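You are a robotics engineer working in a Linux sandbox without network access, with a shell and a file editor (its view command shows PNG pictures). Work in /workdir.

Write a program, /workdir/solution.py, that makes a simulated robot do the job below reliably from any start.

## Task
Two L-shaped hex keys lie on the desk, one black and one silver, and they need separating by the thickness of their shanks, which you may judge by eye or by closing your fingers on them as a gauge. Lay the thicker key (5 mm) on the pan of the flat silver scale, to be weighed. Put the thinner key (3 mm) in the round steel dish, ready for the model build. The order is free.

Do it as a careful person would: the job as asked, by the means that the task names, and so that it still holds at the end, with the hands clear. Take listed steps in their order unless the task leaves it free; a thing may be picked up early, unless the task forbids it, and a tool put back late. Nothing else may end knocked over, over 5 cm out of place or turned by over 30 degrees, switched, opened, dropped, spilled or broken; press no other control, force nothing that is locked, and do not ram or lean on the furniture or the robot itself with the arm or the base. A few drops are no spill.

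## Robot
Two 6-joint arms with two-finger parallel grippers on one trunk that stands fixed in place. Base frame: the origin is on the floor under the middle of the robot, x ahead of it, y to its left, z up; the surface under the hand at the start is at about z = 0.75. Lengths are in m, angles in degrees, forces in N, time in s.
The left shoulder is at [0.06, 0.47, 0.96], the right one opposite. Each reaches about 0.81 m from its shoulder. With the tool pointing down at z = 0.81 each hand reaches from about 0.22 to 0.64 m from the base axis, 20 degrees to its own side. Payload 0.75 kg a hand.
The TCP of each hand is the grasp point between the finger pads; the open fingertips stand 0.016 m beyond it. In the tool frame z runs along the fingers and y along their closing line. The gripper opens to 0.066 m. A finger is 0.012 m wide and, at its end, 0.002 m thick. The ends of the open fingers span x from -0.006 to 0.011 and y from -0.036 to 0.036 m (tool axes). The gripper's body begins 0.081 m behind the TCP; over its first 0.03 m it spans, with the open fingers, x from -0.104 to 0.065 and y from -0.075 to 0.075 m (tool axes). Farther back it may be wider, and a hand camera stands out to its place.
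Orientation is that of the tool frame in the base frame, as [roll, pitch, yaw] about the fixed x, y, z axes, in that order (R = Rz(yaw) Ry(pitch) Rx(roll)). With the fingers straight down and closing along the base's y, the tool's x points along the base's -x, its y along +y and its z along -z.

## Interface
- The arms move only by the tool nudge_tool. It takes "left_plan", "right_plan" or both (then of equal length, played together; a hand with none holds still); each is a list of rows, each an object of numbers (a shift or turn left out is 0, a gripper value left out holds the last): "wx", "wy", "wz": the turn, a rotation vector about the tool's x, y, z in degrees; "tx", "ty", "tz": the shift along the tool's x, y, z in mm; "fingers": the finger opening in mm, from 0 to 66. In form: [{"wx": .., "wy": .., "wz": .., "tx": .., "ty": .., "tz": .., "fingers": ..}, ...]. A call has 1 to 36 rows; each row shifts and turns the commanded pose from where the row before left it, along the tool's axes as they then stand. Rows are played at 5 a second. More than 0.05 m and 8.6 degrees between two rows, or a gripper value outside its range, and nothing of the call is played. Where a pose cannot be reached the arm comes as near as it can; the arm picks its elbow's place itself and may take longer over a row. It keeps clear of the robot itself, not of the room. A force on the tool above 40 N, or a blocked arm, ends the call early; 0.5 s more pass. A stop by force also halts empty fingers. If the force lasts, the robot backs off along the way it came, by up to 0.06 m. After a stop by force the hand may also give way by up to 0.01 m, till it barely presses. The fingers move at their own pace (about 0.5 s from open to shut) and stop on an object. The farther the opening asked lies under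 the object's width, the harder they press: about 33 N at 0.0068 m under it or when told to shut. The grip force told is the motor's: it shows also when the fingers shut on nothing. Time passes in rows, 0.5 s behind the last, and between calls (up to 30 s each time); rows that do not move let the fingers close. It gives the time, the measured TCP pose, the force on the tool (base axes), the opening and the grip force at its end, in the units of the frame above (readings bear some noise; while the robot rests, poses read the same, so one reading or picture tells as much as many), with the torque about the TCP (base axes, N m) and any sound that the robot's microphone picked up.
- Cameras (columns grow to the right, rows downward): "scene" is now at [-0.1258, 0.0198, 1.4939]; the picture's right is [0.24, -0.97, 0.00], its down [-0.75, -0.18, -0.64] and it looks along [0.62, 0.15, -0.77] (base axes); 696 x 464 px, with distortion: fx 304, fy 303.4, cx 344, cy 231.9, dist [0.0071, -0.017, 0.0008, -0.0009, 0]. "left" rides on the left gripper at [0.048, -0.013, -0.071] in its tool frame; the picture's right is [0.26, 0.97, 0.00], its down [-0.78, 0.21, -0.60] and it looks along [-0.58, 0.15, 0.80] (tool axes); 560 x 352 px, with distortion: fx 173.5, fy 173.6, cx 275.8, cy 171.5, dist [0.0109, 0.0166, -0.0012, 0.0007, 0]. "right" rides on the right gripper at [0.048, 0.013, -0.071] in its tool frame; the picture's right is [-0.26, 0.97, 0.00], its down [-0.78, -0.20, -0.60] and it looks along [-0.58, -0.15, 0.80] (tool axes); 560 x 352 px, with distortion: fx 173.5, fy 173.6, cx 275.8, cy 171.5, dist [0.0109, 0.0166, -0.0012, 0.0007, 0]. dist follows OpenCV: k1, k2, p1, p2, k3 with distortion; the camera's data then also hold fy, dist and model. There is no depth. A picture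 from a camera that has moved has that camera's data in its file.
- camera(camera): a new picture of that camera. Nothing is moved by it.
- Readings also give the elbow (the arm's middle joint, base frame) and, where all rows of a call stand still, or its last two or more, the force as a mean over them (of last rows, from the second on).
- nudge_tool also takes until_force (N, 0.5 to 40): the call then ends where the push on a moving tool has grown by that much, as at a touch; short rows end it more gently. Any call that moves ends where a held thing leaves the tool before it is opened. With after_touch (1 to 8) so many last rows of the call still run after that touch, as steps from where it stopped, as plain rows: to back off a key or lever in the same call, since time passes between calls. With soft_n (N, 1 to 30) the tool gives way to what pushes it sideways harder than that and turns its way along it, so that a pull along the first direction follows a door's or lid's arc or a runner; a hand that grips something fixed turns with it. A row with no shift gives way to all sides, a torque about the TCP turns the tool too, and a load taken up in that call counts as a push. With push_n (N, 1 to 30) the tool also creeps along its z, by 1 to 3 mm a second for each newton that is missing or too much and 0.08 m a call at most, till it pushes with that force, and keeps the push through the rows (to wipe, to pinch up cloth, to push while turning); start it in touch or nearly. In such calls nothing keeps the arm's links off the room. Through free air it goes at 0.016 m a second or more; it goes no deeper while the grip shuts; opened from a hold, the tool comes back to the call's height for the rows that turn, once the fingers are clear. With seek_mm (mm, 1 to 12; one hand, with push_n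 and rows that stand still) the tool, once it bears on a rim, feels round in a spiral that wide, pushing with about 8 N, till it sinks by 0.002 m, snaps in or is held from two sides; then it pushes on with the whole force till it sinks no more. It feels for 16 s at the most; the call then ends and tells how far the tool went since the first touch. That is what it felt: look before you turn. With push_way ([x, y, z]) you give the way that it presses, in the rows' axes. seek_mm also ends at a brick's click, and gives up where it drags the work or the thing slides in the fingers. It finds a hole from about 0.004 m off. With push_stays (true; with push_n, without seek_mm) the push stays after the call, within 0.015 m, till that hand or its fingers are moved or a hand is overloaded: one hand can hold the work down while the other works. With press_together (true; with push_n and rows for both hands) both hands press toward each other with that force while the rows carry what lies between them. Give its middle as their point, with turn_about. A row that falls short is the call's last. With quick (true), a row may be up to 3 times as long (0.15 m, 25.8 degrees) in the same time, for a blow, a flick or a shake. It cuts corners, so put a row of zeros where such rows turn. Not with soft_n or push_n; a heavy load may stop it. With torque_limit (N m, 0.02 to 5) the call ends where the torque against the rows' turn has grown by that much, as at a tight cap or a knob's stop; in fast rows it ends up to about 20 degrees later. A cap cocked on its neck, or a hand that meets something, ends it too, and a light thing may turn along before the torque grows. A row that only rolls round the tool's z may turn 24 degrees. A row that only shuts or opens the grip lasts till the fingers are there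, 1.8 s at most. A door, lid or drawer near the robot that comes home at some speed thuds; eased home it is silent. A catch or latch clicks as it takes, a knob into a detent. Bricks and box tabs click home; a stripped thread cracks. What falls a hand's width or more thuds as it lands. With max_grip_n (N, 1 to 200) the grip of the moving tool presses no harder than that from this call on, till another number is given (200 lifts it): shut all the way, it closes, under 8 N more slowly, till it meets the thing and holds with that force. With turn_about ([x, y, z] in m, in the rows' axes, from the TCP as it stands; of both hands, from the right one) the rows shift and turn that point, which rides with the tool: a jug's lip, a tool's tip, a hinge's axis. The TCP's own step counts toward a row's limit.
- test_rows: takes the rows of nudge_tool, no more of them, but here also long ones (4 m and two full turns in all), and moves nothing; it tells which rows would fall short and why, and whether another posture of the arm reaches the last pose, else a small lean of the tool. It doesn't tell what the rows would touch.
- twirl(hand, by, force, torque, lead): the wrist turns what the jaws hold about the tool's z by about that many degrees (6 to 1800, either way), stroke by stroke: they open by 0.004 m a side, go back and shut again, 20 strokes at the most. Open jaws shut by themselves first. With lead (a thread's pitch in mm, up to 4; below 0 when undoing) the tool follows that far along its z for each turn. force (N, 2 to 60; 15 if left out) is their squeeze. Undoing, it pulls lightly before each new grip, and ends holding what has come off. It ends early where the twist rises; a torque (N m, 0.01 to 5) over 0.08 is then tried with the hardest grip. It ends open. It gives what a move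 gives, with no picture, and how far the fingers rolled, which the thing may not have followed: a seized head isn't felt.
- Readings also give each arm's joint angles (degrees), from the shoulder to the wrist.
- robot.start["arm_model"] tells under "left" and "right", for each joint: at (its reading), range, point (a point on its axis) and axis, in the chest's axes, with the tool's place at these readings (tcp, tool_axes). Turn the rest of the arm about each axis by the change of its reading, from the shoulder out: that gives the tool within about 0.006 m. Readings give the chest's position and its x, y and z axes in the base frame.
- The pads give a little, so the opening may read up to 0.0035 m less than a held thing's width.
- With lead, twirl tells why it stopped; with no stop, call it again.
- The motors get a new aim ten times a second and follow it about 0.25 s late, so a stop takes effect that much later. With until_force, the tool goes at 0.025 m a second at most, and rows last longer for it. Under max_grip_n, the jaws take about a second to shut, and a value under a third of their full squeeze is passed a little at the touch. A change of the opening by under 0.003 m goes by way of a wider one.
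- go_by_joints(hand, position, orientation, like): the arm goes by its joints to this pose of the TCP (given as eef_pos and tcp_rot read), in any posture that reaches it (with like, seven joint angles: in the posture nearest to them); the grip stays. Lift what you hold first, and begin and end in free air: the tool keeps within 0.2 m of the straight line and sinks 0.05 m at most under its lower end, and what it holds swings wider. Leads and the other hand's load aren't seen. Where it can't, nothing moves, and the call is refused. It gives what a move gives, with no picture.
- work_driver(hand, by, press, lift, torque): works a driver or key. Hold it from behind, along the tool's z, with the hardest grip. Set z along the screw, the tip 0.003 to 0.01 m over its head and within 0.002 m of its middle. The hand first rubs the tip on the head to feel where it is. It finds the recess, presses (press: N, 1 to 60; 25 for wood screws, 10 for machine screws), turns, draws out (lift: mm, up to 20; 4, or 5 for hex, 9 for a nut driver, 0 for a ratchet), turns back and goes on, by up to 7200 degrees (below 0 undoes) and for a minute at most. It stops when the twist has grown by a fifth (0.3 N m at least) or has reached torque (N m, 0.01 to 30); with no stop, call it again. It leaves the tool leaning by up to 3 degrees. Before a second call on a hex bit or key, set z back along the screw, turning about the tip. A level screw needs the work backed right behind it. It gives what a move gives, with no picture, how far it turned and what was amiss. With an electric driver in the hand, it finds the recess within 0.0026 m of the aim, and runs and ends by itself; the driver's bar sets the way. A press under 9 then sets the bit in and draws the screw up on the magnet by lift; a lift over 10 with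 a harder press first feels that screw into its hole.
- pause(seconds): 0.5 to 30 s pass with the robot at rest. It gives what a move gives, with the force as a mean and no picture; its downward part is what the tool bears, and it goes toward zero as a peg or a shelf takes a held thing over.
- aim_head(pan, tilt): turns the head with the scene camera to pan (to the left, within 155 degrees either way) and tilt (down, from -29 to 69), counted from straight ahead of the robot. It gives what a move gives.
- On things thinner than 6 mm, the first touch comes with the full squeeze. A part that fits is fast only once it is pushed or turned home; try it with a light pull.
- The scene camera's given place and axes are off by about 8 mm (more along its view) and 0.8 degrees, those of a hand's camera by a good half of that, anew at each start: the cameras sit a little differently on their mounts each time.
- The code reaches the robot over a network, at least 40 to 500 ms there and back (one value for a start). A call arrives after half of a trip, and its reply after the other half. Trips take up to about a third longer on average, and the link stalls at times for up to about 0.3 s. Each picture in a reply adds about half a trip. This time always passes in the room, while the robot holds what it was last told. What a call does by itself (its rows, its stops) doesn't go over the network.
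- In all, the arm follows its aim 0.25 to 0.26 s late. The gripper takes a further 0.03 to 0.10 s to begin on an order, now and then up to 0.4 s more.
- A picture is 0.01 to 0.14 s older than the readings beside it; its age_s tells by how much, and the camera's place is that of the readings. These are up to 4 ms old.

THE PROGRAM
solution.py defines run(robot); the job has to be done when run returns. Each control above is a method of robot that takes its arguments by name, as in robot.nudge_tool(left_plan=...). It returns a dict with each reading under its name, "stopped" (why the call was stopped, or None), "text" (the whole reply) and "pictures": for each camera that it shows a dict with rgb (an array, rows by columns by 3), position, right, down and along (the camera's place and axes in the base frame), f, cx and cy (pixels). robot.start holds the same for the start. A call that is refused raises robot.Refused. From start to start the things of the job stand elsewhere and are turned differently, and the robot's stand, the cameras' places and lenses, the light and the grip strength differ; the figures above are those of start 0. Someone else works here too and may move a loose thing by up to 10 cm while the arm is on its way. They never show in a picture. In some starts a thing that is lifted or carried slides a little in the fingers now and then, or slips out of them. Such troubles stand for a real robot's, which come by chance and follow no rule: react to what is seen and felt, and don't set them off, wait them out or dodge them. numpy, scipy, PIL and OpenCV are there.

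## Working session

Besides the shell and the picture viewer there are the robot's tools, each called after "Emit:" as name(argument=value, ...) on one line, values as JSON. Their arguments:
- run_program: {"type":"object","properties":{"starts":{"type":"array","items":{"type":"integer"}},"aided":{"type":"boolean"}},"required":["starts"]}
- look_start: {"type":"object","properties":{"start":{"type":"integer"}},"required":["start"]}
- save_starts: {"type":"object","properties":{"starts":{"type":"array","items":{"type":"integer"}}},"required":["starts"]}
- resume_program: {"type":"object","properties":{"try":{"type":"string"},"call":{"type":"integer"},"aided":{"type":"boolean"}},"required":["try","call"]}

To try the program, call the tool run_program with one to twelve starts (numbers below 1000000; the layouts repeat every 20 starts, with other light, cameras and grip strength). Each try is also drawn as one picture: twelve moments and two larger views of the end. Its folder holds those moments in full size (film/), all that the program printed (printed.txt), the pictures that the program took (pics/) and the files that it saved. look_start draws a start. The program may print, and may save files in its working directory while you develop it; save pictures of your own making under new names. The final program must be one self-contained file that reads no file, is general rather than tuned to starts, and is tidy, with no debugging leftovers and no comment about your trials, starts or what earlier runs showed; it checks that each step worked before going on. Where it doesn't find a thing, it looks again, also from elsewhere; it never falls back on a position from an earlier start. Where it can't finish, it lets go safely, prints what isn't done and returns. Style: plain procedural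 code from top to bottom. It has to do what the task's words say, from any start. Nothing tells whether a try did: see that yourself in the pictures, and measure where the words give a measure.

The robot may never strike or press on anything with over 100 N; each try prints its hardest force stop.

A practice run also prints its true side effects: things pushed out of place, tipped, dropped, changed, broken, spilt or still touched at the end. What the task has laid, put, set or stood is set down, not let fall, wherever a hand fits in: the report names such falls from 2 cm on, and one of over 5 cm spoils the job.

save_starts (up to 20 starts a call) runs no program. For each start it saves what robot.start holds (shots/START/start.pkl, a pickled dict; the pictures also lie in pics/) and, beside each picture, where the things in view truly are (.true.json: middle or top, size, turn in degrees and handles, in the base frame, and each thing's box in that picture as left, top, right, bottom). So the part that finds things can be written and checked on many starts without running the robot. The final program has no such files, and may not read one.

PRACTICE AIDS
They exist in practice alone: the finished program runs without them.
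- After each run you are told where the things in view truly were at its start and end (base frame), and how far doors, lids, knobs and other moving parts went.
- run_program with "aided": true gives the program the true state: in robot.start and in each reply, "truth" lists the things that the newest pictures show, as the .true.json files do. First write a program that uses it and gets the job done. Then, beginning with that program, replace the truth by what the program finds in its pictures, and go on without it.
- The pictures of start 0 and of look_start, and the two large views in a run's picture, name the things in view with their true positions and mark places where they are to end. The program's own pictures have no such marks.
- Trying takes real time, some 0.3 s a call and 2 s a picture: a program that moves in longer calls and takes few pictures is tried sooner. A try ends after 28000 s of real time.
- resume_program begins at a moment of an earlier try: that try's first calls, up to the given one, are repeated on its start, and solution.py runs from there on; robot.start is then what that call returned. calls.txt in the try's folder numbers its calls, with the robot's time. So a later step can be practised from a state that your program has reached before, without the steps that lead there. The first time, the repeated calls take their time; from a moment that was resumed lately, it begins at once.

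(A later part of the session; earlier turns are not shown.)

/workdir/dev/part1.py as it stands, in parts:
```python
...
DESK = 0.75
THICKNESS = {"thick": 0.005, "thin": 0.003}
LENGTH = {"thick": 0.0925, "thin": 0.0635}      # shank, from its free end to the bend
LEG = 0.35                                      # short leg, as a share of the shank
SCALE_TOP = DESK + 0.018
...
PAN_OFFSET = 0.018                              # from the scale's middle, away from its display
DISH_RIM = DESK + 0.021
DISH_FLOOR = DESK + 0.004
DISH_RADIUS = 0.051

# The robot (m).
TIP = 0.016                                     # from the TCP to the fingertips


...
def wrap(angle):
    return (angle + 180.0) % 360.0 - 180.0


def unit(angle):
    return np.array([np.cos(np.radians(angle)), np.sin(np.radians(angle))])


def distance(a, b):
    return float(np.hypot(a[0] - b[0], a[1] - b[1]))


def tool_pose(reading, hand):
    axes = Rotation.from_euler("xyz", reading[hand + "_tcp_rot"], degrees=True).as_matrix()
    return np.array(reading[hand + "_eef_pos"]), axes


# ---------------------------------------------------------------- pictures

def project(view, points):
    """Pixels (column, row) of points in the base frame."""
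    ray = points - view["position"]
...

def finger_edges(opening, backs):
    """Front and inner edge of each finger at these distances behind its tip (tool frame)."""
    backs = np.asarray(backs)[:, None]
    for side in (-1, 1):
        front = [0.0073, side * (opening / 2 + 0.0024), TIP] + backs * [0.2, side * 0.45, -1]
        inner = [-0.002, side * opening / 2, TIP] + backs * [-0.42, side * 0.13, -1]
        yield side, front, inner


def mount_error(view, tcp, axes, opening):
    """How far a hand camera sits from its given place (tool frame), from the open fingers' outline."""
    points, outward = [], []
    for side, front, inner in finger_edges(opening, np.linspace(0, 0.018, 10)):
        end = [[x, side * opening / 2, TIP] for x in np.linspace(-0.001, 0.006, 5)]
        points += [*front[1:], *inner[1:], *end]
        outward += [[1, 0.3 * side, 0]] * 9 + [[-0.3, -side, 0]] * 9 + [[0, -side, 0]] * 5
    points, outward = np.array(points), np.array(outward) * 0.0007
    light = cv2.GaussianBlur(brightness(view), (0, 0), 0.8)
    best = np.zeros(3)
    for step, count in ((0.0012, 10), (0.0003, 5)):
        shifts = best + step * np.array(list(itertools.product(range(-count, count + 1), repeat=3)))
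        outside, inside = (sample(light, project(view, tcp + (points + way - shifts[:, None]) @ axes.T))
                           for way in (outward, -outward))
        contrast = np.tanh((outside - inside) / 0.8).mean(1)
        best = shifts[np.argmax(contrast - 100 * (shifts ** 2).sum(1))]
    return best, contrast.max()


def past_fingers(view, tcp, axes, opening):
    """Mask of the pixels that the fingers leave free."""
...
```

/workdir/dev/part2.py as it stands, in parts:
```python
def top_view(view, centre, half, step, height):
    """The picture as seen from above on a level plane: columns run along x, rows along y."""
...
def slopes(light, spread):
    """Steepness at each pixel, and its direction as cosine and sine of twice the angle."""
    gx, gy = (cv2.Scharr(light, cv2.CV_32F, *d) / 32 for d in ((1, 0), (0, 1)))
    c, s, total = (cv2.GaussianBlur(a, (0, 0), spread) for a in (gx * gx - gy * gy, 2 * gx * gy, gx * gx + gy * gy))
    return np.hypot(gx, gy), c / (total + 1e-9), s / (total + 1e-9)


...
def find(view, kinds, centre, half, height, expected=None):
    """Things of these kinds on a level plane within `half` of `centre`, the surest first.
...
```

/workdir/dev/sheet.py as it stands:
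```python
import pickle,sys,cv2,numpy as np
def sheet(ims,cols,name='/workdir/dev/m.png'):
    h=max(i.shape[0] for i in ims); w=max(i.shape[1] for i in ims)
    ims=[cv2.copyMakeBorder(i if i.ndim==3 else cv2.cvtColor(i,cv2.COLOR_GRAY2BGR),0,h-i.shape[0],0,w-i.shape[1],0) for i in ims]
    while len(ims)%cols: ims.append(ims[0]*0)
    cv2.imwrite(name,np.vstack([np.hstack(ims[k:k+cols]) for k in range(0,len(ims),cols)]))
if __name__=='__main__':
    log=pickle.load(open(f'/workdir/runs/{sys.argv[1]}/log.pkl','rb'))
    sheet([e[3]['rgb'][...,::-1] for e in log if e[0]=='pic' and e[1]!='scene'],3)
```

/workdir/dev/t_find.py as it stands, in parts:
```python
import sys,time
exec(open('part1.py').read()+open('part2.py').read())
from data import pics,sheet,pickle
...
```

```bash
cd /workdir/dev; python3 - <<'E'
s=open('part1.py').read()
s=s.replace('LENGTH = {"thick": 0.0925, "thin": 0.0635}      #','LENGTH = {"thick": 0.090, "thin": 0.061}        #')
s=s.replace('''# The robot (m).
TIP = 0.016                                     # from the TCP to the fingertips
''','''PLACE = {"thick": "scale", "thin": "dish"}
SEEN_AT = {"thick": DESK + 0.002, "thin": DESK + 0.002, "scale": SCALE_TOP, "dish": DISH_RIM}
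SURE = {"thick": 0.55, "thin": 0.5, "scale": 0.2, "dish": 0.25}     # fit from which a thing counts as seen
WORK_AREA = (np.array([0.44, 0.0]), np.array([0.26, 0.55]))         # middle and half size

# The robot (m, degrees; finger openings in mm).
SHOULDER = {"left": np.array([0.06, 0.47, 0.96]), "right": np.array([0.06, -0.47, 0.96])}
TIP = 0.016                                     # from the TCP to the fingertips
PINCH = np.array([0.0027, 0, TIP])              # between the fingertips, in the tool frame
HAND_LENGTH = 0.216                             # from the wrist to the fingertips
DOWN = np.diag([-1.0, 1.0, -1.0])
WIDE, NARROW, SHUT = 66, 22, 0
EMPTY = 0.0012                                  # an opening under this holds nothing
GAUGE = 0.0038                                  # an opening over this holds the thick key
CARRY = DESK + 0.048
HEAD_VIEWS = ((0, 55), (-15, 48), (15, 60))
SEARCH_SPOTS = ((0.33, 0.1), (0.33, 0.32), (0.48, 0.12), (0.5, 0.32))
''').replace('DISH_RADIUS = 0.051\n\n','DISH_RADIUS = 0.051\n')
s=s.replace('''def tool_pose(''','''def bearing(hand, point):
    """Direction from the hand's shoulder to a point."""
    return np.degrees(np.arctan2(point[1] - SHOULDER[hand][1], point[0] - SHOULDER[hand][0]))


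# A pose is [x, y, z, heading, lean x, lean y]: the place between the fingertips, the way that the
# side without the camera faces, and the degrees by which the fingers point off straight down.

def pose_axes(pose):
    lean = Rotation.from_rotvec([pose[5], -pose[4], 0], degrees=True)
    return (lean * Rotation.from_euler("z", pose[3], degrees=True)).as_matrix() @ DOWN


def raised(pose, by):
    return pose + [0, 0, by, 0, 0, 0]


def tool_pose(''')
s=s.replace('''

# ---------------------------------------------------------------- pictures
''','''

def measured(state, hand):
    tcp, axes = tool_pose(state["reading"], hand)
    tip = tcp + axes @ PINCH
    lean = np.degrees(axes[:2, 2]) / np.sinc(np.arccos(min(-axes[2, 2], 1)) / np.pi)
    level = Rotation.from_rotvec([-lean[1], lean[0], 0], degrees=True).apply(-axes[:, 0])
    outward = bearing(hand, tip)
    return np.array([*tip, outward + wrap(np.degrees(np.arctan2(level[1], level[0])) - outward), *lean])


def opening(state, hand):
    return state["reading"][hand + "_gripper_width"]


# ---------------------------------------------------------------- pictures
''')
s=s.replace('def finger_edges(opening,','def finger_edges(width,').replace('axes, opening)','axes, width)').replace('opening / 2','width / 2').replace('finger_edges(opening','finger_edges(width')
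open('part1.py','w').write(s)
E
cat > part3.py <<'E'
def head_picture(robot, state, pan, tilt):
    state["reading"] = robot.aim_head(pan=pan, tilt=tilt)
    view = robot.camera(camera="scene")["pictures"]["scene"]
    return dict(view, far=True, free=np.ones(view["rgb"].shape[:2], np.uint8))


def hand_picture(robot, state, hand):
    """A picture whose camera place is set right against the hand's own fingers."""
    view = robot.camera(camera=hand)["pictures"][hand]
    tcp, axes = tool_pose(state["reading"], hand)
    width = opening(state, hand)
    if width > 0.05:
        state["mount"][hand] = max(state["mount"][hand], mount_error(view, tcp, axes, width), key=lambda m: m[1])
    view = dict(view, far=False, position=view["position"] + axes @ state["mount"][hand][0])
    return dict(view, free=past_fingers(view, tcp, axes, width))


def spot(view, thing, half=0.14):
    """The thing as this picture shows it, at or near where it was, or None."""
    kinds = tuple(THICKNESS) if thing["kind"] in THICKNESS else (thing["kind"],)
    for found in find(view, kinds, thing["at"], half, thing["height"], thing):
        if found["kind"] == thing["kind"] and found["score"] > SURE[thing["kind"]]:
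            return found
    return None


# ---------------------------------------------------------------- moving

def rows_to(start, goal, step, turn):
    change = goal - start
    angle = abs(change[3]) + np.hypot(*change[4:])
    count = int(max(np.linalg.norm(change[:3]) / step, angle / turn)) + 1
    frames = [(p[:3] - pose_axes(p) @ PINCH, pose_axes(p)) for p in np.linspace(start, goal, count + 1)]
    rows = []
    for (tcp, axes), (next_tcp, next_axes) in zip(frames, frames[1:]):
        shift = axes.T @ (next_tcp - tcp) * 1000
        twist = Rotation.from_matrix(axes.T @ next_axes).as_rotvec(degrees=True)
        rows.append(dict(zip(("tx", "ty", "tz", "wx", "wy", "wz"), map(float, (*shift, *twist)))))
    return rows


def command(robot, state, hand, goal, fingers=None, step=0.03, rest=1):
    """Moves the commanded pose to the goal. False if the move was cut short."""
    rows = rows_to(state["aim"][hand], goal, step, 7.5) + [{} for _ in range(rest)]
    if fingers is not None:
        rows[0]["fingers"] = fingers
    for first in range(0, len(rows), 36):
        state["reading"] = robot.nudge_tool(**{hand + "_plan": rows[first:first + 36]})
        if state["reading"]["stopped"]:
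            break
    off = measured(state, hand) - goal
    arrived = not state["reading"]["stopped"] and np.linalg.norm(off[:3]) < 0.045 and np.linalg.norm(off[3:]) < 8
    state["aim"][hand] = goal.copy() if arrived else measured(state, hand)
    return arrived


def go(robot, state, hand, pose, fingers=None, within=0.012, step=0.03):
    """Brings the fingertips to a pose, making up for what the soft joints stay behind."""
    arrived = command(robot, state, hand, pose, fingers, step)
    for _ in range(4):
        miss = np.r_[(pose - measured(state, hand))[:3], 0, 0, 0]
        if not arrived or np.linalg.norm(miss) < within:
            break
        arrived = command(robot, state, hand, state["aim"][hand] + miss)
    return arrived


def touch_down(robot, state, hand, surface):
    """Sinks in small steps till the hand stops following. Gives how far over the surface that was."""
    heights = [measured(state, hand)[2]]
    while heights[-1] > surface - 0.02 and len(heights) < 25:
        if not command(robot, state, hand, raised(state["aim"][hand], -0.003), rest=0):
            break
        heights.append(measured(state, hand)[2])
        pressing = heights[-1] - state["aim"][hand][2] > 0.008
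        if pressing and len(heights) > 3 and heights[-3] - heights[-1] < 0.002:
            break
    return heights[-1] - surface


def rise(robot, state, hand, height):
    pose = measured(state, hand)
    if pose[2] < height - 0.015:
        inward = -0.15 * (height - pose[2]) * unit(bearing(hand, pose))
        go(robot, state, hand, pose + [*inward, height - pose[2], 0, 0, 0], within=0.02)


def park(robot, state, hand):
    """Takes the empty hand up and aside, out of the head camera's view of the work."""
    pose = np.array([0.3, 0.9 * SHOULDER[hand][1], 0.98, 0, 0, 0])
    if np.linalg.norm(measured(state, hand)[:3] - pose[:3]) > 0.04:
        rise(robot, state, hand, DESK + 0.13)
        go(robot, state, hand, pose, WIDE, within=0.03, step=0.04)


# ---------------------------------------------------------------- choosing poses

def strain(hand, poses):
    """Grows as the arm has to stretch out or wind up its wrist; over 20 the pose is of no use."""
    poses = np.atleast_2d(poses)
    tilt = np.radians(np.hypot(poses[:, 4], poses[:, 5]))
    fingers = np.c_[np.radians(poses[:, 4:]) * np.sinc(tilt / np.pi)[:, None], -np.cos(tilt)]
    span = np.linalg.norm(poses[:, :3] - HAND_LENGTH * fingers - SHOULDER[hand], axis=1)
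    winding = abs(poses[:, 3] - bearing(hand, poses.T))
    return (np.maximum(span - 0.56, 0) / 0.018) ** 2 + 30 * (span > 0.592) + (winding / 200) ** 2 + 30 * (winding > 150)


def easiest(hand, poses, costs):
    """The best of these poses and its cost, or no pose if the arm cannot work in any."""
    costs = costs + np.maximum(strain(hand, poses), strain(hand, raised(poses, 0.04)))
    best = np.argmin(costs)
    return (poses[best] if costs[best] < 20 else None), costs[best]


def leaning(heading, pitch, roll):
    """Lean in the base frame from a pitch along the heading and a roll to its left."""
    return (pitch * unit(heading) + roll * unit(heading + 90)).T


def grip_pose(hand, key):
    """Fingers across the shank near the key's centre of mass, as upright as the reach allows."""
    flip, pitch, roll = np.array(list(itertools.product((0, 180), range(-24, 25, 3), range(-14, 15, 2)))).T
    at = key["at"] + 0.08 * LENGTH[key["kind"]] * unit(key["yaw"])
    heading = bearing(hand, at) + wrap(key["yaw"] + flip - bearing(hand, at))
    poses = np.c_[np.tile([*at, key["height"] - 0.002], (len(flip), 1)), heading, leaning(heading, pitch, roll)]
    return easiest(hand, poses, (pitch / 12) ** 2 + (roll / 5) ** 2)


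def target(place):
    """Where on a place the middle of the key belongs, and how far toward the arm it may lie instead."""
    if place["kind"] == "scale":
        return np.array([*(place["at"] + PAN_OFFSET * unit(place["yaw"])), SCALE_TOP]), 0.025
    return np.array([*place["at"], DISH_FLOOR if place["kind"] == "dish" else DESK]), 0.0


def lay_pose(hand, key, grip, place):
    """Lays the shank level on the place; for reach, the hand may roll about it with the short leg up."""
    middle, slack = target(place)
    outward = bearing(hand, middle)
    forward = np.sign(unit(grip[3]) @ unit(key["yaw"]))
    leg_side = forward * key["side"]
    options = itertools.product(range(-150, 151, 10), (-4, 0, 4), range(0, 25, 2), (0, 0.5 * slack, slack))
    turn, pitch, roll, nearer = np.array(list(options)).T
    heading = outward + turn
    along, across = 0.08 * LENGTH[key["kind"]] * forward, -0.4 * LEG * LENGTH[key["kind"]] * leg_side
    at = middle[:2] - np.outer(nearer, unit(outward)) + (along * unit(heading) + across * unit(heading + 90)).T
    held_pitch, held_roll = grip[4:] @ unit(grip[3]), grip[4:] @ unit(grip[3] + 90)
    full_roll = held_roll + leg_side * roll
    poses = np.c_[at, np.full(len(turn), middle[2]), heading, leaning(heading, held_pitch + pitch, full_roll)]
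    costs = (pitch / 4) ** 2 + (roll / 14) ** 2 + (nearer / 0.018) ** 2 + ((heading - grip[3]) / 150) ** 2
    return easiest(hand, poses, costs + 30 * (abs(full_roll) > 24))


def look_pose(hand, thing, away):
    """The hand points at the thing from this far away."""
    outward = bearing(hand, thing["at"])
    lean = np.arange(0, 41, 2.0)
    back = np.outer(away * np.sin(np.radians(lean)), unit(outward))
    poses = np.c_[thing["at"] - back, thing["height"] + away * np.cos(np.radians(lean)),
                  np.full(len(lean), outward), np.outer(lean, unit(outward))]
    return poses[np.argmin(strain(hand, poses) + (lean / 20) ** 2)]


def effort(hand, key, place):
    grip, cost = grip_pose(hand, key)
    return 100 + cost if grip is None else cost + lay_pose(hand, key, grip, place)[1]


def nearest_hand(thing):
    return min(SHOULDER, key=lambda hand: distance(SHOULDER[hand], thing["at"]))


# ---------------------------------------------------------------- looking

def look_at(robot, state, hand, thing, distances):
    """The thing as this hand's camera sees it, tried from one distance after another, or None."""
    park(robot, state, "left" if hand == "right" else "right")
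    rise(robot, state, hand, DESK + 0.09)
    for away in distances:
        go(robot, state, hand, look_pose(hand, thing, away), WIDE, within=0.03, step=0.04)
        found = spot(hand_picture(robot, state, hand), thing)
        if found:
            return found
    return None


def sightings(robot, state, kind):
    """Yields what may be the thing: first from the head in several directions, then from the hands."""
    kinds = tuple(THICKNESS) if kind in THICKNESS else (kind,)

    def likely(view, centre, half):
        things = find(view, kinds, centre, half, SEEN_AT[kind])
        return [t for t in things if t["kind"] == kind and t["score"] > 0.7 * SURE[kind]]

    for hand in SHOULDER:
        park(robot, state, hand)
    doubtful = []
    for pan, tilt in HEAD_VIEWS:
        things = likely(head_picture(robot, state, pan, tilt), *WORK_AREA)
        yield from (t for t in things[:2] if t["score"] > 1.1 * SURE[kind])
        doubtful += things
    yield from sorted(doubtful, key=lambda t: -t["score"])[:5]
    for hand, (x, y) in itertools.product(SHOULDER, SEARCH_SPOTS):
        area = {"at": np.array([x, y * np.sign(SHOULDER[hand][1])]), "height": DESK}
        park(robot, state, "left" if hand == "right" else "right")
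        go(robot, state, hand, look_pose(hand, area, 0.22), WIDE, within=0.03, step=0.04)
        yield from likely(hand_picture(robot, state, hand), area["at"], 0.2)[:1]


def locate(robot, state, kind, hand_for):
    """Finds a thing and confirms it from close by. Gives it with the hand that saw it, or None, None."""
    checked = []
    for guess in sightings(robot, state, kind):
        if all(distance(guess["at"], other["at"]) > 0.03 for other in checked):
            checked.append(guess)
            hand = hand_for(guess)
            thing = look_at(robot, state, hand, guess, (0.2, 0.15) if kind == "scale" else (0.13, 0.21))
            if thing:
                return thing, hand
    return None, None


def free_spot(robot, state, hand):
    """A bare patch of the desk between the arms, well within the reach of this hand."""
    for each in SHOULDER:
        park(robot, state, each)
    step = 0.003
    light, seen, corner = top_view(head_picture(robot, state, *HEAD_VIEWS[0]), *WORK_AREA, step, DESK)
    steep = slopes(cv2.GaussianBlur(light, (0, 0), 1.0), 1.0)[0]
    bare = (steep < 0.025) & (light > np.percentile(light, 75) - 0.45) & (seen > 0)
    room = cv2.distanceTransform(bare.astype(np.uint8), cv2.DIST_L2, 5) * step
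    rows, columns = np.nonzero(room > 0.065)
    if len(rows) == 0:
        return None
    spots = corner + step * np.c_[columns, rows]
    reach = np.max([np.hypot(*(spots - SHOULDER[each][:2]).T) + 0.01 * (each == hand) for each in SHOULDER], axis=0)
    return {"kind": "desk", "at": spots[np.argmin(reach)]}


# ---------------------------------------------------------------- handling

def holds(state, hand):
    return opening(state, hand) > EMPTY


def line_up(robot, state, hand, key):
    """Brings the open fingers just over the shank, by eye. Gives the key and the grip pose, or None, None."""
    height = 0.05
    for _ in range(8):
        grip = grip_pose(hand, key)[0]
        if grip is None:
            break
        low = height < 0.03
        go(robot, state, hand, raised(grip, height), NARROW if low else WIDE, within=0.003 if low else 0.006)
        found = spot(hand_picture(robot, state, hand), key)
        if found is None:
            break
        moved = distance(found["at"], key["at"]) > 0.02 or abs(wrap(found["yaw"] - key["yaw"])) > 15
        key, here = found, measured(state, hand)
        grip = np.r_[key["at"] + 0.08 * LENGTH[key["kind"]] * unit(key["yaw"]), grip[2:]]
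        miss = (grip - here)[:2]
        askew = abs(wrap(2 * (key["yaw"] - here[3]))) / 2
        if low and abs(miss @ unit(here[3] + 90)) < 0.004 and abs(miss @ unit(here[3])) < 0.007 and askew < 6:
            return key, np.r_[grip[:3], state["aim"][hand][3:]]
        if low:
            go(robot, state, hand, raised(here, 0.03), within=0.015)
        height = 0.05 if moved else 0.018
    return None, None


def pick_up(robot, state, hand, key, grip):
    """Shuts the fingers on the shank, gauges it, and lifts it if it is as thick as it looked."""
    if touch_down(robot, state, hand, grip[2]) < 0.014:
        command(robot, state, hand, raised(state["aim"][hand], -0.001), 9, rest=2)
        command(robot, state, hand, raised(state["aim"][hand], -0.001), SHUT, rest=4)
        felt = "thick" if opening(state, hand) > GAUGE else "thin"
        if holds(state, hand) and opening(state, hand) < 0.008 and felt == key["kind"]:
            print(f"The fingers gauge {1000 * opening(state, hand):.1f} mm: the {felt} key.")
            go(robot, state, hand, np.r_[grip[:2], max(CARRY, grip[2] + 0.03), grip[3:]], within=0.008, step=0.015)
            return holds(state, hand)
    print(f"No good grip on the {key['kind']} key.")
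    command(robot, state, hand, state["aim"][hand], 12, rest=2)
    return False


def carry(robot, state, hand, pose):
    """Takes the key low over the desk to above a pose: first the turn, then the way in short stretches."""
    start = np.r_[measured(state, hand)[:2], CARRY, state["aim"][hand][3:]]
    turned, goal = np.r_[start[:3], pose[3], start[4:]], np.r_[pose[:2], max(CARRY, pose[2] + 0.036), pose[3:]]
    stations = [turned] + list(np.linspace(turned, goal, int(distance(start, goal) / 0.1) + 2)[1:])
    for station in stations:
        go(robot, state, hand, raised(station, 0.004), within=0.012, step=0.02)
        if not holds(state, hand):
            return False
    return True


def set_down(robot, state, hand, pose):
    """Lowers the key till it rests, opens a little and backs away along the fingers."""
    go(robot, state, hand, raised(pose, 0.02), within=0.004)
    if not holds(state, hand) or touch_down(robot, state, hand, pose[2]) > 0.016 and holds(state, hand):
        return False
    axes = pose_axes(pose)
    lower_finger_stays = np.r_[0.004 * axes[:, 1] * np.clip(axes[2, 1] * 6, -1, 1), 0, 0, 0]
    command(robot, state, hand, state["aim"][hand] + lower_finger_stays, 12, rest=3)
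    go(robot, state, hand, np.r_[measured(state, hand)[:3] - 0.04 * axes[:, 2], pose[3:]], within=0.02, step=0.012)
    return True


def lay(robot, state, hand, key, grip, place):
    """Carries the key to the place, checks from above that the place is still there, and sets it down."""
    for _ in range(4):
        pose = lay_pose(hand, key, grip, place)[0]
        if pose is None or not carry(robot, state, hand, pose):
            return False
        found = place
        if place["kind"] == "dish":
            found = spot(hand_picture(robot, state, hand), place)
        if place["kind"] == "scale" or found is None:
            found = place
        shift = found["at"] - place["at"]
        place.update(found)
        if np.hypot(*shift) < 0.015:
            return set_down(robot, state, hand, pose + [*shift, 0, 0, 0, 0])
    return False


def lies_on(robot, state, hand, key, place):
    """Looks whether the key lies where it was to go."""
    middle = target(place)[0]
    for away in (0.09, 0.14):
        rise(robot, state, hand, DESK + 0.07)
        go(robot, state, hand, look_pose(hand, {"at": middle[:2], "height": middle[2]}, away), WIDE, within=0.03)
        view = hand_picture(robot, state, hand)
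        for found in find(view, (key["kind"],), middle[:2], 0.05, middle[2] + 0.002)[:1]:
            if found["score"] > 0.7 * SURE[key["kind"]]:
                return True
    return False


def deliver(robot, state, kind):
    """One go at taking a key to its place. True if it lies there afterwards."""
    rough = next(sightings(robot, state, PLACE[kind]), None)
    guess = next(sightings(robot, state, kind), None)
    if rough is None or guess is None:
        return False
    hand = min(SHOULDER, key=lambda h: effort(h, guess, rough))
    place = look_at(robot, state, hand, rough, (0.2, 0.15) if kind == "thick" else (0.13, 0.21))
    key = look_at(robot, state, hand, guess, (0.13, 0.21))
    if place is None or key is None:
        return False
    key, grip = line_up(robot, state, hand, key)
    if key is None or not pick_up(robot, state, hand, key, grip):
        return False
    if lay(robot, state, hand, key, grip, place):
        return lies_on(robot, state, hand, key, place) or True
    if holds(state, hand) and carry(robot, state, hand, grip):
        set_down(robot, state, hand, grip)
    return False


def run(robot):
    state = {"reading": robot.start, "mount": {hand: (np.zeros(3), 0.3) for hand in SHOULDER}}
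    state["aim"] = {hand: measured(state, hand) for hand in SHOULDER}
    for kind in THICKNESS:
        done = any(deliver(robot, state, kind) for _ in range(3))
        print(f"The {kind} key is {'' if done else 'not '}laid {'on' if kind == 'thick' else 'in'} the {PLACE[kind]}.")
    for hand in SHOULDER:
        park(robot, state, hand)
E
cat > debug.py <<'E'


# ---- development wrapper
import pickle as _pk, copy as _cp
_LOG = []
def _wrap(name):
    f = globals()[name]
    def g(*a, **k):
        st = next((x for x in a if isinstance(x, dict) and "aim" in x), None)
        args = [_cp.deepcopy(x) for x in a if x is not st and isinstance(x, (str, int, float, tuple, np.ndarray, dict, type(None))) and not (isinstance(x, dict) and "rgb" in x)]
        _LOG.append(("in", name, args))
        out = f(*a, **k)
        snap = None
        if st:
            r = st["reading"]
            snap = dict(t=r["time_s"], stopped=r["stopped"], truth=r.get("truth"), aim=_cp.deepcopy(st["aim"]), mount=_cp.deepcopy(st["mount"]), meas={h: measured(st, h) for h in SHOULDER},
                        reading={k2: v for k2, v in r.items() if k2 not in ("pictures", "truth")})
        _LOG.append(("out", name, args, _cp.deepcopy(out), snap))
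        return out
    globals()[name] = g
for _n in "command touch_down head_picture hand_picture find line_up pick_up carry set_down lay lies_on deliver look_at park free_spot recheck".split():
    if _n in globals(): _wrap(_n)
_run = run
def run(robot):
    try:
        _run(robot)
    finally:
        _pk.dump(_LOG, open("log.pkl", "wb"))
E
cat > build.sh <<'E'
#!/bin/bash
cd /workdir/dev; cat part1.py part2.py part3.py > sol.py
if [ "$1" = final ]; then cp sol.py ../solution.py; else cat sol.py debug.py $1 > ../solution.py; fi
python3 -m py_compile ../solution.py && rm -rf ../__pycache__
E
chmod +x build.sh; ./build.sh
cat > show.py <<'E'
import pickle,sys,numpy as np,cv2
from sheet import sheet
np.set_printoptions(precision=1,suppress=True,linewidth=200)
def th(t): return f"{t['kind']} {t['score']:.2f} ({t['at'][0]*1000:.0f},{t['at'][1]*1000:.0f}) {t['yaw']:.0f} s{t['size']:.2f}"
def show(run,verbose):
    log=pickle.load(open(f'/workdir/runs/{run}/log.pkl','rb')); ims=[]; stack=[]; zs=[]
    K=np.array([1000,1000,1000,1,1,1])
    for e in log:
        if e[0]=='in':
            stack.append(e[1])
            if e[1]=='touch_down': zs=[]
            continue
        stack.pop(); _,name,args,out,s=e
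        if name=='command':
            h=args[0]; F=s['reading'][h+'_wrist_force']
            if 'touch_down' in stack: zs.append(f"{s['meas'][h][2]*1000:.1f}/{(s['meas'][h][2]-s['aim'][h][2])*1000:.0f}")
            if (verbose>1 and 'touch_down' not in stack) or s['stopped'] or not out: print(f"   {stack[-1] if stack else ''} {s['t']} {h} meas {s['meas'][h]*K} off {(s['meas'][h]-args[1])[:3]*1000} w {s['reading'][h+'_gripper_width']*1000:.1f} F{np.linalg.norm(F):.0f} {s['stopped'] or ''}")
        elif name=='touch_down': print(f'  touch {out*1000:.1f}:',' '.join(zs[-7:] if verbose<2 else zs),'F',s['reading'][args[0]+'_wrist_force'],'lean',s['meas'][args[0]][4:])
        elif name in('head_picture','hand_picture'): ims.append(cv2.resize(out['rgb'][...,::-1],(420,264),interpolation=cv2.INTER_AREA)); last=s; who=args[0] if name=='hand_picture' else None
        elif name=='find':
            if verbose: print(f"  pic{len(ims)-1} {stack[-1] if stack else ''}",'head' if not who else f"{who} {last['meas'][who][:4]*K[:4]}",'|',' ; '.join(th(t) for t in out[:2]))
        elif name in('pick_up','lay','lies_on','deliver'): print(name,args[0],bool(out) if not isinstance(out,str) else out,f"t={s['t']}",f"w={s['reading'][args[0]+'_gripper_width']*1000:.1f}" if name!='deliver' else '')
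    return ims
if __name__=='__main__':
    ims=show(sys.argv[1],int(sys.argv[2]) if len(sys.argv)>2 else 1)
    if len(sys.argv)>3: ims=[ims[int(i)] for i in sys.argv[3].split(',')]
    sheet(ims,4)
E
```

```text
(no output)
```

Emit:
run_program(starts=[5])

```text
start 5: the program ran to its end; ended at 168 s after 159 calls; force stops 1, the hardest at 40 N; side effects: 5 mm black hex key was let fall 4 cm into its place; picture: runs/005_start5/film.png
truly, at the start (base frame, m): 5 mm black hex key middle [0.411, 0.042, 0.752], turned 50.0 degrees; parts scale pan top [0.608, 0.07, 0.768], turned -90.0 degrees; 3 mm silver hex key middle [0.462, -0.268, 0.751], turned 165.0 degrees; steel parts dish middle [0.475, -0.126, 0.76], turned -140.0 degrees; parts scale tare button middle [0.504, 0.015, 0.769], slid to -0.0 (shut 0.0, open 0.002); parts scale middle [0.59, 0.07, 0.759], turned -90.0 degrees; small screwdriver middle [0.685, 0.314, 0.758], turned 7.0 degrees
truly, at the end (base frame, m): 5 mm black hex key middle [0.42, -0.059, 0.752], turned 36.0 degrees; parts scale pan top [0.608, 0.07, 0.768], turned -90.0 degrees; 3 mm silver hex key middle [0.474, -0.133, 0.757], turned -172.0 degrees; steel parts dish middle [0.475, -0.133, 0.76], turned -138.0 degrees; instruction sheet middle [0.435, 0.7, 0.75], its own corners [[0.323, 0.763, 0.75], [0.338, 0.615, 0.75], [0.547, 0.637, 0.75], [0.532, 0.784, 0.75]], 100% lying open; hub carrier middle [0.618, -0.464, 0.766], turned -70.0 degrees; hub carrier middle [0.617, -0.512, 0.766], turned -120.0 degrees; model shock absorber middle [0.616, -0.565, 0.757], turned -90.0 degrees; steel washer middle [0.503, -0.131, 0.755], turned -138.0 degrees; model shock absorber middle [0.616, -0.6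, 0.757], turned -90.0 degrees; steel washer middle [0.492, -0.112, 0.755], turned -98.0 degrees; small screwdriver middle [0.685, 0.314, 0.758], turned 7.0 degrees; drive shaft middle [0.678, -0.39, 0.753], turned -94.0 degrees
truly, parts that move: parts scale tare button slides from 0 (shut) to 2 (open) mm: -0 at the start, -0 to -0 on the way, -0 at the end; shock absorber rod slides from 0 (shut) to 11 (open) mm: -0 at the start, -0 to -0 on the way, -0 at the end; right suspension arm turns from 0 (shut) to 22 (open) degrees: -0 at the start, -0 to -0 on the way, -0 at the end
The fingers gauge 4.8 mm: the thick key.
The fingers gauge 4.8 mm: the thick key.
The fingers gauge 4.8 mm: the thick key.
The thick key is not laid on the scale.
The fingers gauge 2.1 mm: the thin key.
The thin key is laid in the dish.
```

```bash
cd /workdir/dev; python3 show.py 005_start5 1 | cut -c1-220
```

```text
  pic0 deliver head | scale 0.43 (588,74) -0 s0.99
  pic1 deliver head | thick 0.83 (421,38) 50 s0.99 ; thin 0.70 (460,-257) -13 s0.99
  pic2 look_at left [532.2 117.7 961.1 -36.4] | scale 0.20 (605,48) -2 s1.03
  pic3 look_at left [544.9 107.9 913.1 -36.4] | scale 0.22 (602,50) -3 s1.04
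  pic4 look_at left [416.5  45.6 888.5 -50. ] | thick 0.86 (425,13) 49 s0.98 ; thin 0.35 (433,66) -49 s0.96
  pic5 line_up left [ 429.9   20.3  805.6 -130.7] | thick 0.79 (402,-44) 48 s1.04 ; thin 0.41 (412,11) -52 s0.99
  pic6 line_up left [ 407.1  -39.9  801.9 -132.1] | thick 0.86 (399,-56) 48 s1.02 ; thick 0.41 (400,9) -50 s1.02
  pic7 line_up left [ 404.5  -51.8  768.6 -131.9] | thick 0.84 (397,-56) 48 s1.04 ; thin 0.50 (408,-1) -51 s0.99
  touch 5.4: 765.9/9 763.2/9 760.6/10 755.6/8 755.4/11 755.4/14 F [-13.7, 20.3, 9.7] lean [  0.6 -12.5]
   pick_up 34.9 left meas [ 404.9  -53.   813.3 -131.6   -0.1  -11.8] off [ 5.1 -2.3 20.3] w 0.0 F19 stopped in row 3 (left hand): the held thing left the tool; the commanded pose is now the measured one
pick_up left False t=34.9 w=0.0
deliver thick False t=34.9 
  pic8 deliver head | scale 0.42 (587,74) -0 s1.00
  pic9 deliver head | thick 0.83 (443,-60) 35 s0.99 ; thin 0.71 (460,-257) -13 s0.99
  pic10 look_at right [513.4  -3.5 932.8  45.2] | scale 0.35 (590,68) 2 s0.98
  pic11 look_at right [440.9 -64.2 883.4  46.7] | thick 0.83 (446,-64) 36 s0.96 ; thin 0.36 (465,-14) -62 s0.98
  pic12 line_up right [447.6 -59.7 798.   36.4] | thick 0.82 (447,-64) 36 s0.94 ; thick 0.41 (458,0) -61 s1.06
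  pic13 line_up right [452.  -59.8 765.6  36.1] | thick 0.67 (444,-68) 36 s1.04 ; thin 0.35 (529,-12) 178 s1.00
  touch -1.3: 759.3/2 754.1/0 751.9/1 749.4/1 748.8/4 748.8/7 748.7/10 F [0.6, -0.4, 16.2] lean [2.5 2. ]
pick_up right True t=66.5 w=4.8
lay right False t=66.5 w=4.8
  touch -1.3: 759.2/1 755.3/0 753.3/1 750.0/1 748.8/3 748.8/6 748.7/9 F [-3.8, -3.2, 15.0] lean [2.4 2. ]
deliver thick False t=83.9 
  pic14 deliver head | scale 0.42 (587,75) 0 s1.00
  pic15 deliver head | thick 0.81 (439,-63) 34 s1.02 ; thin 0.70 (460,-257) -13 s0.99
  pic16 look_at right [512.8  -4.5 934.   45.2] | scale 0.34 (590,67) 2 s0.97
  pic17 look_at right [436.8 -67.7 878.8  47. ] | thick 0.86 (442,-67) 35 s0.97 ; thin 0.36 (463,-17) -63 s0.98
  pic18 line_up right [449.7 -61.9 799.5  34.9] | thick 0.83 (443,-69) 35 s0.99 ; thick 0.44 (457,-5) -62 s1.01
  pic19 line_up right [448.9 -63.8 768.4  34.7] | thick 0.70 (443,-69) 35 s0.96 ; thick 0.43 (547,-11) -176 s0.99
  touch -1.7: 756.8/1 753.2/0 751.1/1 748.5/2 748.4/4 748.4/7 748.3/10 F [-10.0, -9.7, 17.6] lean [-0.1  0. ]
   pick_up 115.3 right meas [443.6 -69.2 777.5  34.6  -1.9  -1.9] off [-13.9 -10.  -48.7] w 0.0 F12 stopped in row 2 (right hand): the held thing left the tool; the commanded pose is now the measured one
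pick_up right False t=115.3 w=0.0
deliver thick False t=115.3 
  pic20 deliver head | dish 0.41 (475,-127) 111 s1.01
  pic21 deliver head | thick 0.81 (427,-67) 36 s0.99 ; thin 0.70 (460,-257) -12 s0.99
  pic22 look_at right [ 472.9 -129.5  903.8   39.2] | dish 0.51 (477,-130) 8 s1.00
  pic23 look_at right [ 456.5 -256.3  870.6   28.1] | thin 0.82 (465,-259) -13 s0.99
  pic24 line_up right [ 469.5 -258.6  801.2  -12.8] | thin 0.83 (465,-260) -13 s0.98 ; thin 0.37 (494,-173) 15 s0.96
  pic25 line_up right [ 469.  -259.8  768.5  -12.6] | thin 0.73 (465,-261) -13 s0.97 ; thin 0.35 (497,-172) 19 s0.96
  touch -0.3: 761.4/5 757.8/4 756.1/6 752.9/6 749.8/5 749.7/8 749.7/11 F [-4.4, -1.7, 15.1] lean [0.7 0.9]
   pick_up 141.8 right meas [ 469.5 -265.4  749.7  -12.8    0.4    0.3] off [ 0.3 -1.3 13.4] w 2.1 F5 stopped in row 2 (right hand): the force on the tool passed its limit at 40 N (the readings are from after the stop); 
pick_up right True t=144.3 w=2.1
  pic26 lay right [ 481.8 -122.2  806.     9.1] | dish 0.54 (478,-131) 128 s0.99
  touch -1.0: 767.0/7 764.9/8 761.6/8 757.8/7 754.9/7 753.4/9 753.0/11 F [4.6, 3.1, 10.7] lean [0.8 0.2]
lay right True t=161.5 w=12.2
  pic27 lies_on right [ 474.4 -133.   827.3   39. ] | thin 0.31 (458,-130) -167 s1.01
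  pic28 lies_on right [ 473.9 -133.2  873.4   39.1] | 
lies_on right False t=165.5 w=65.9
deliver thin True t=165.5 
```

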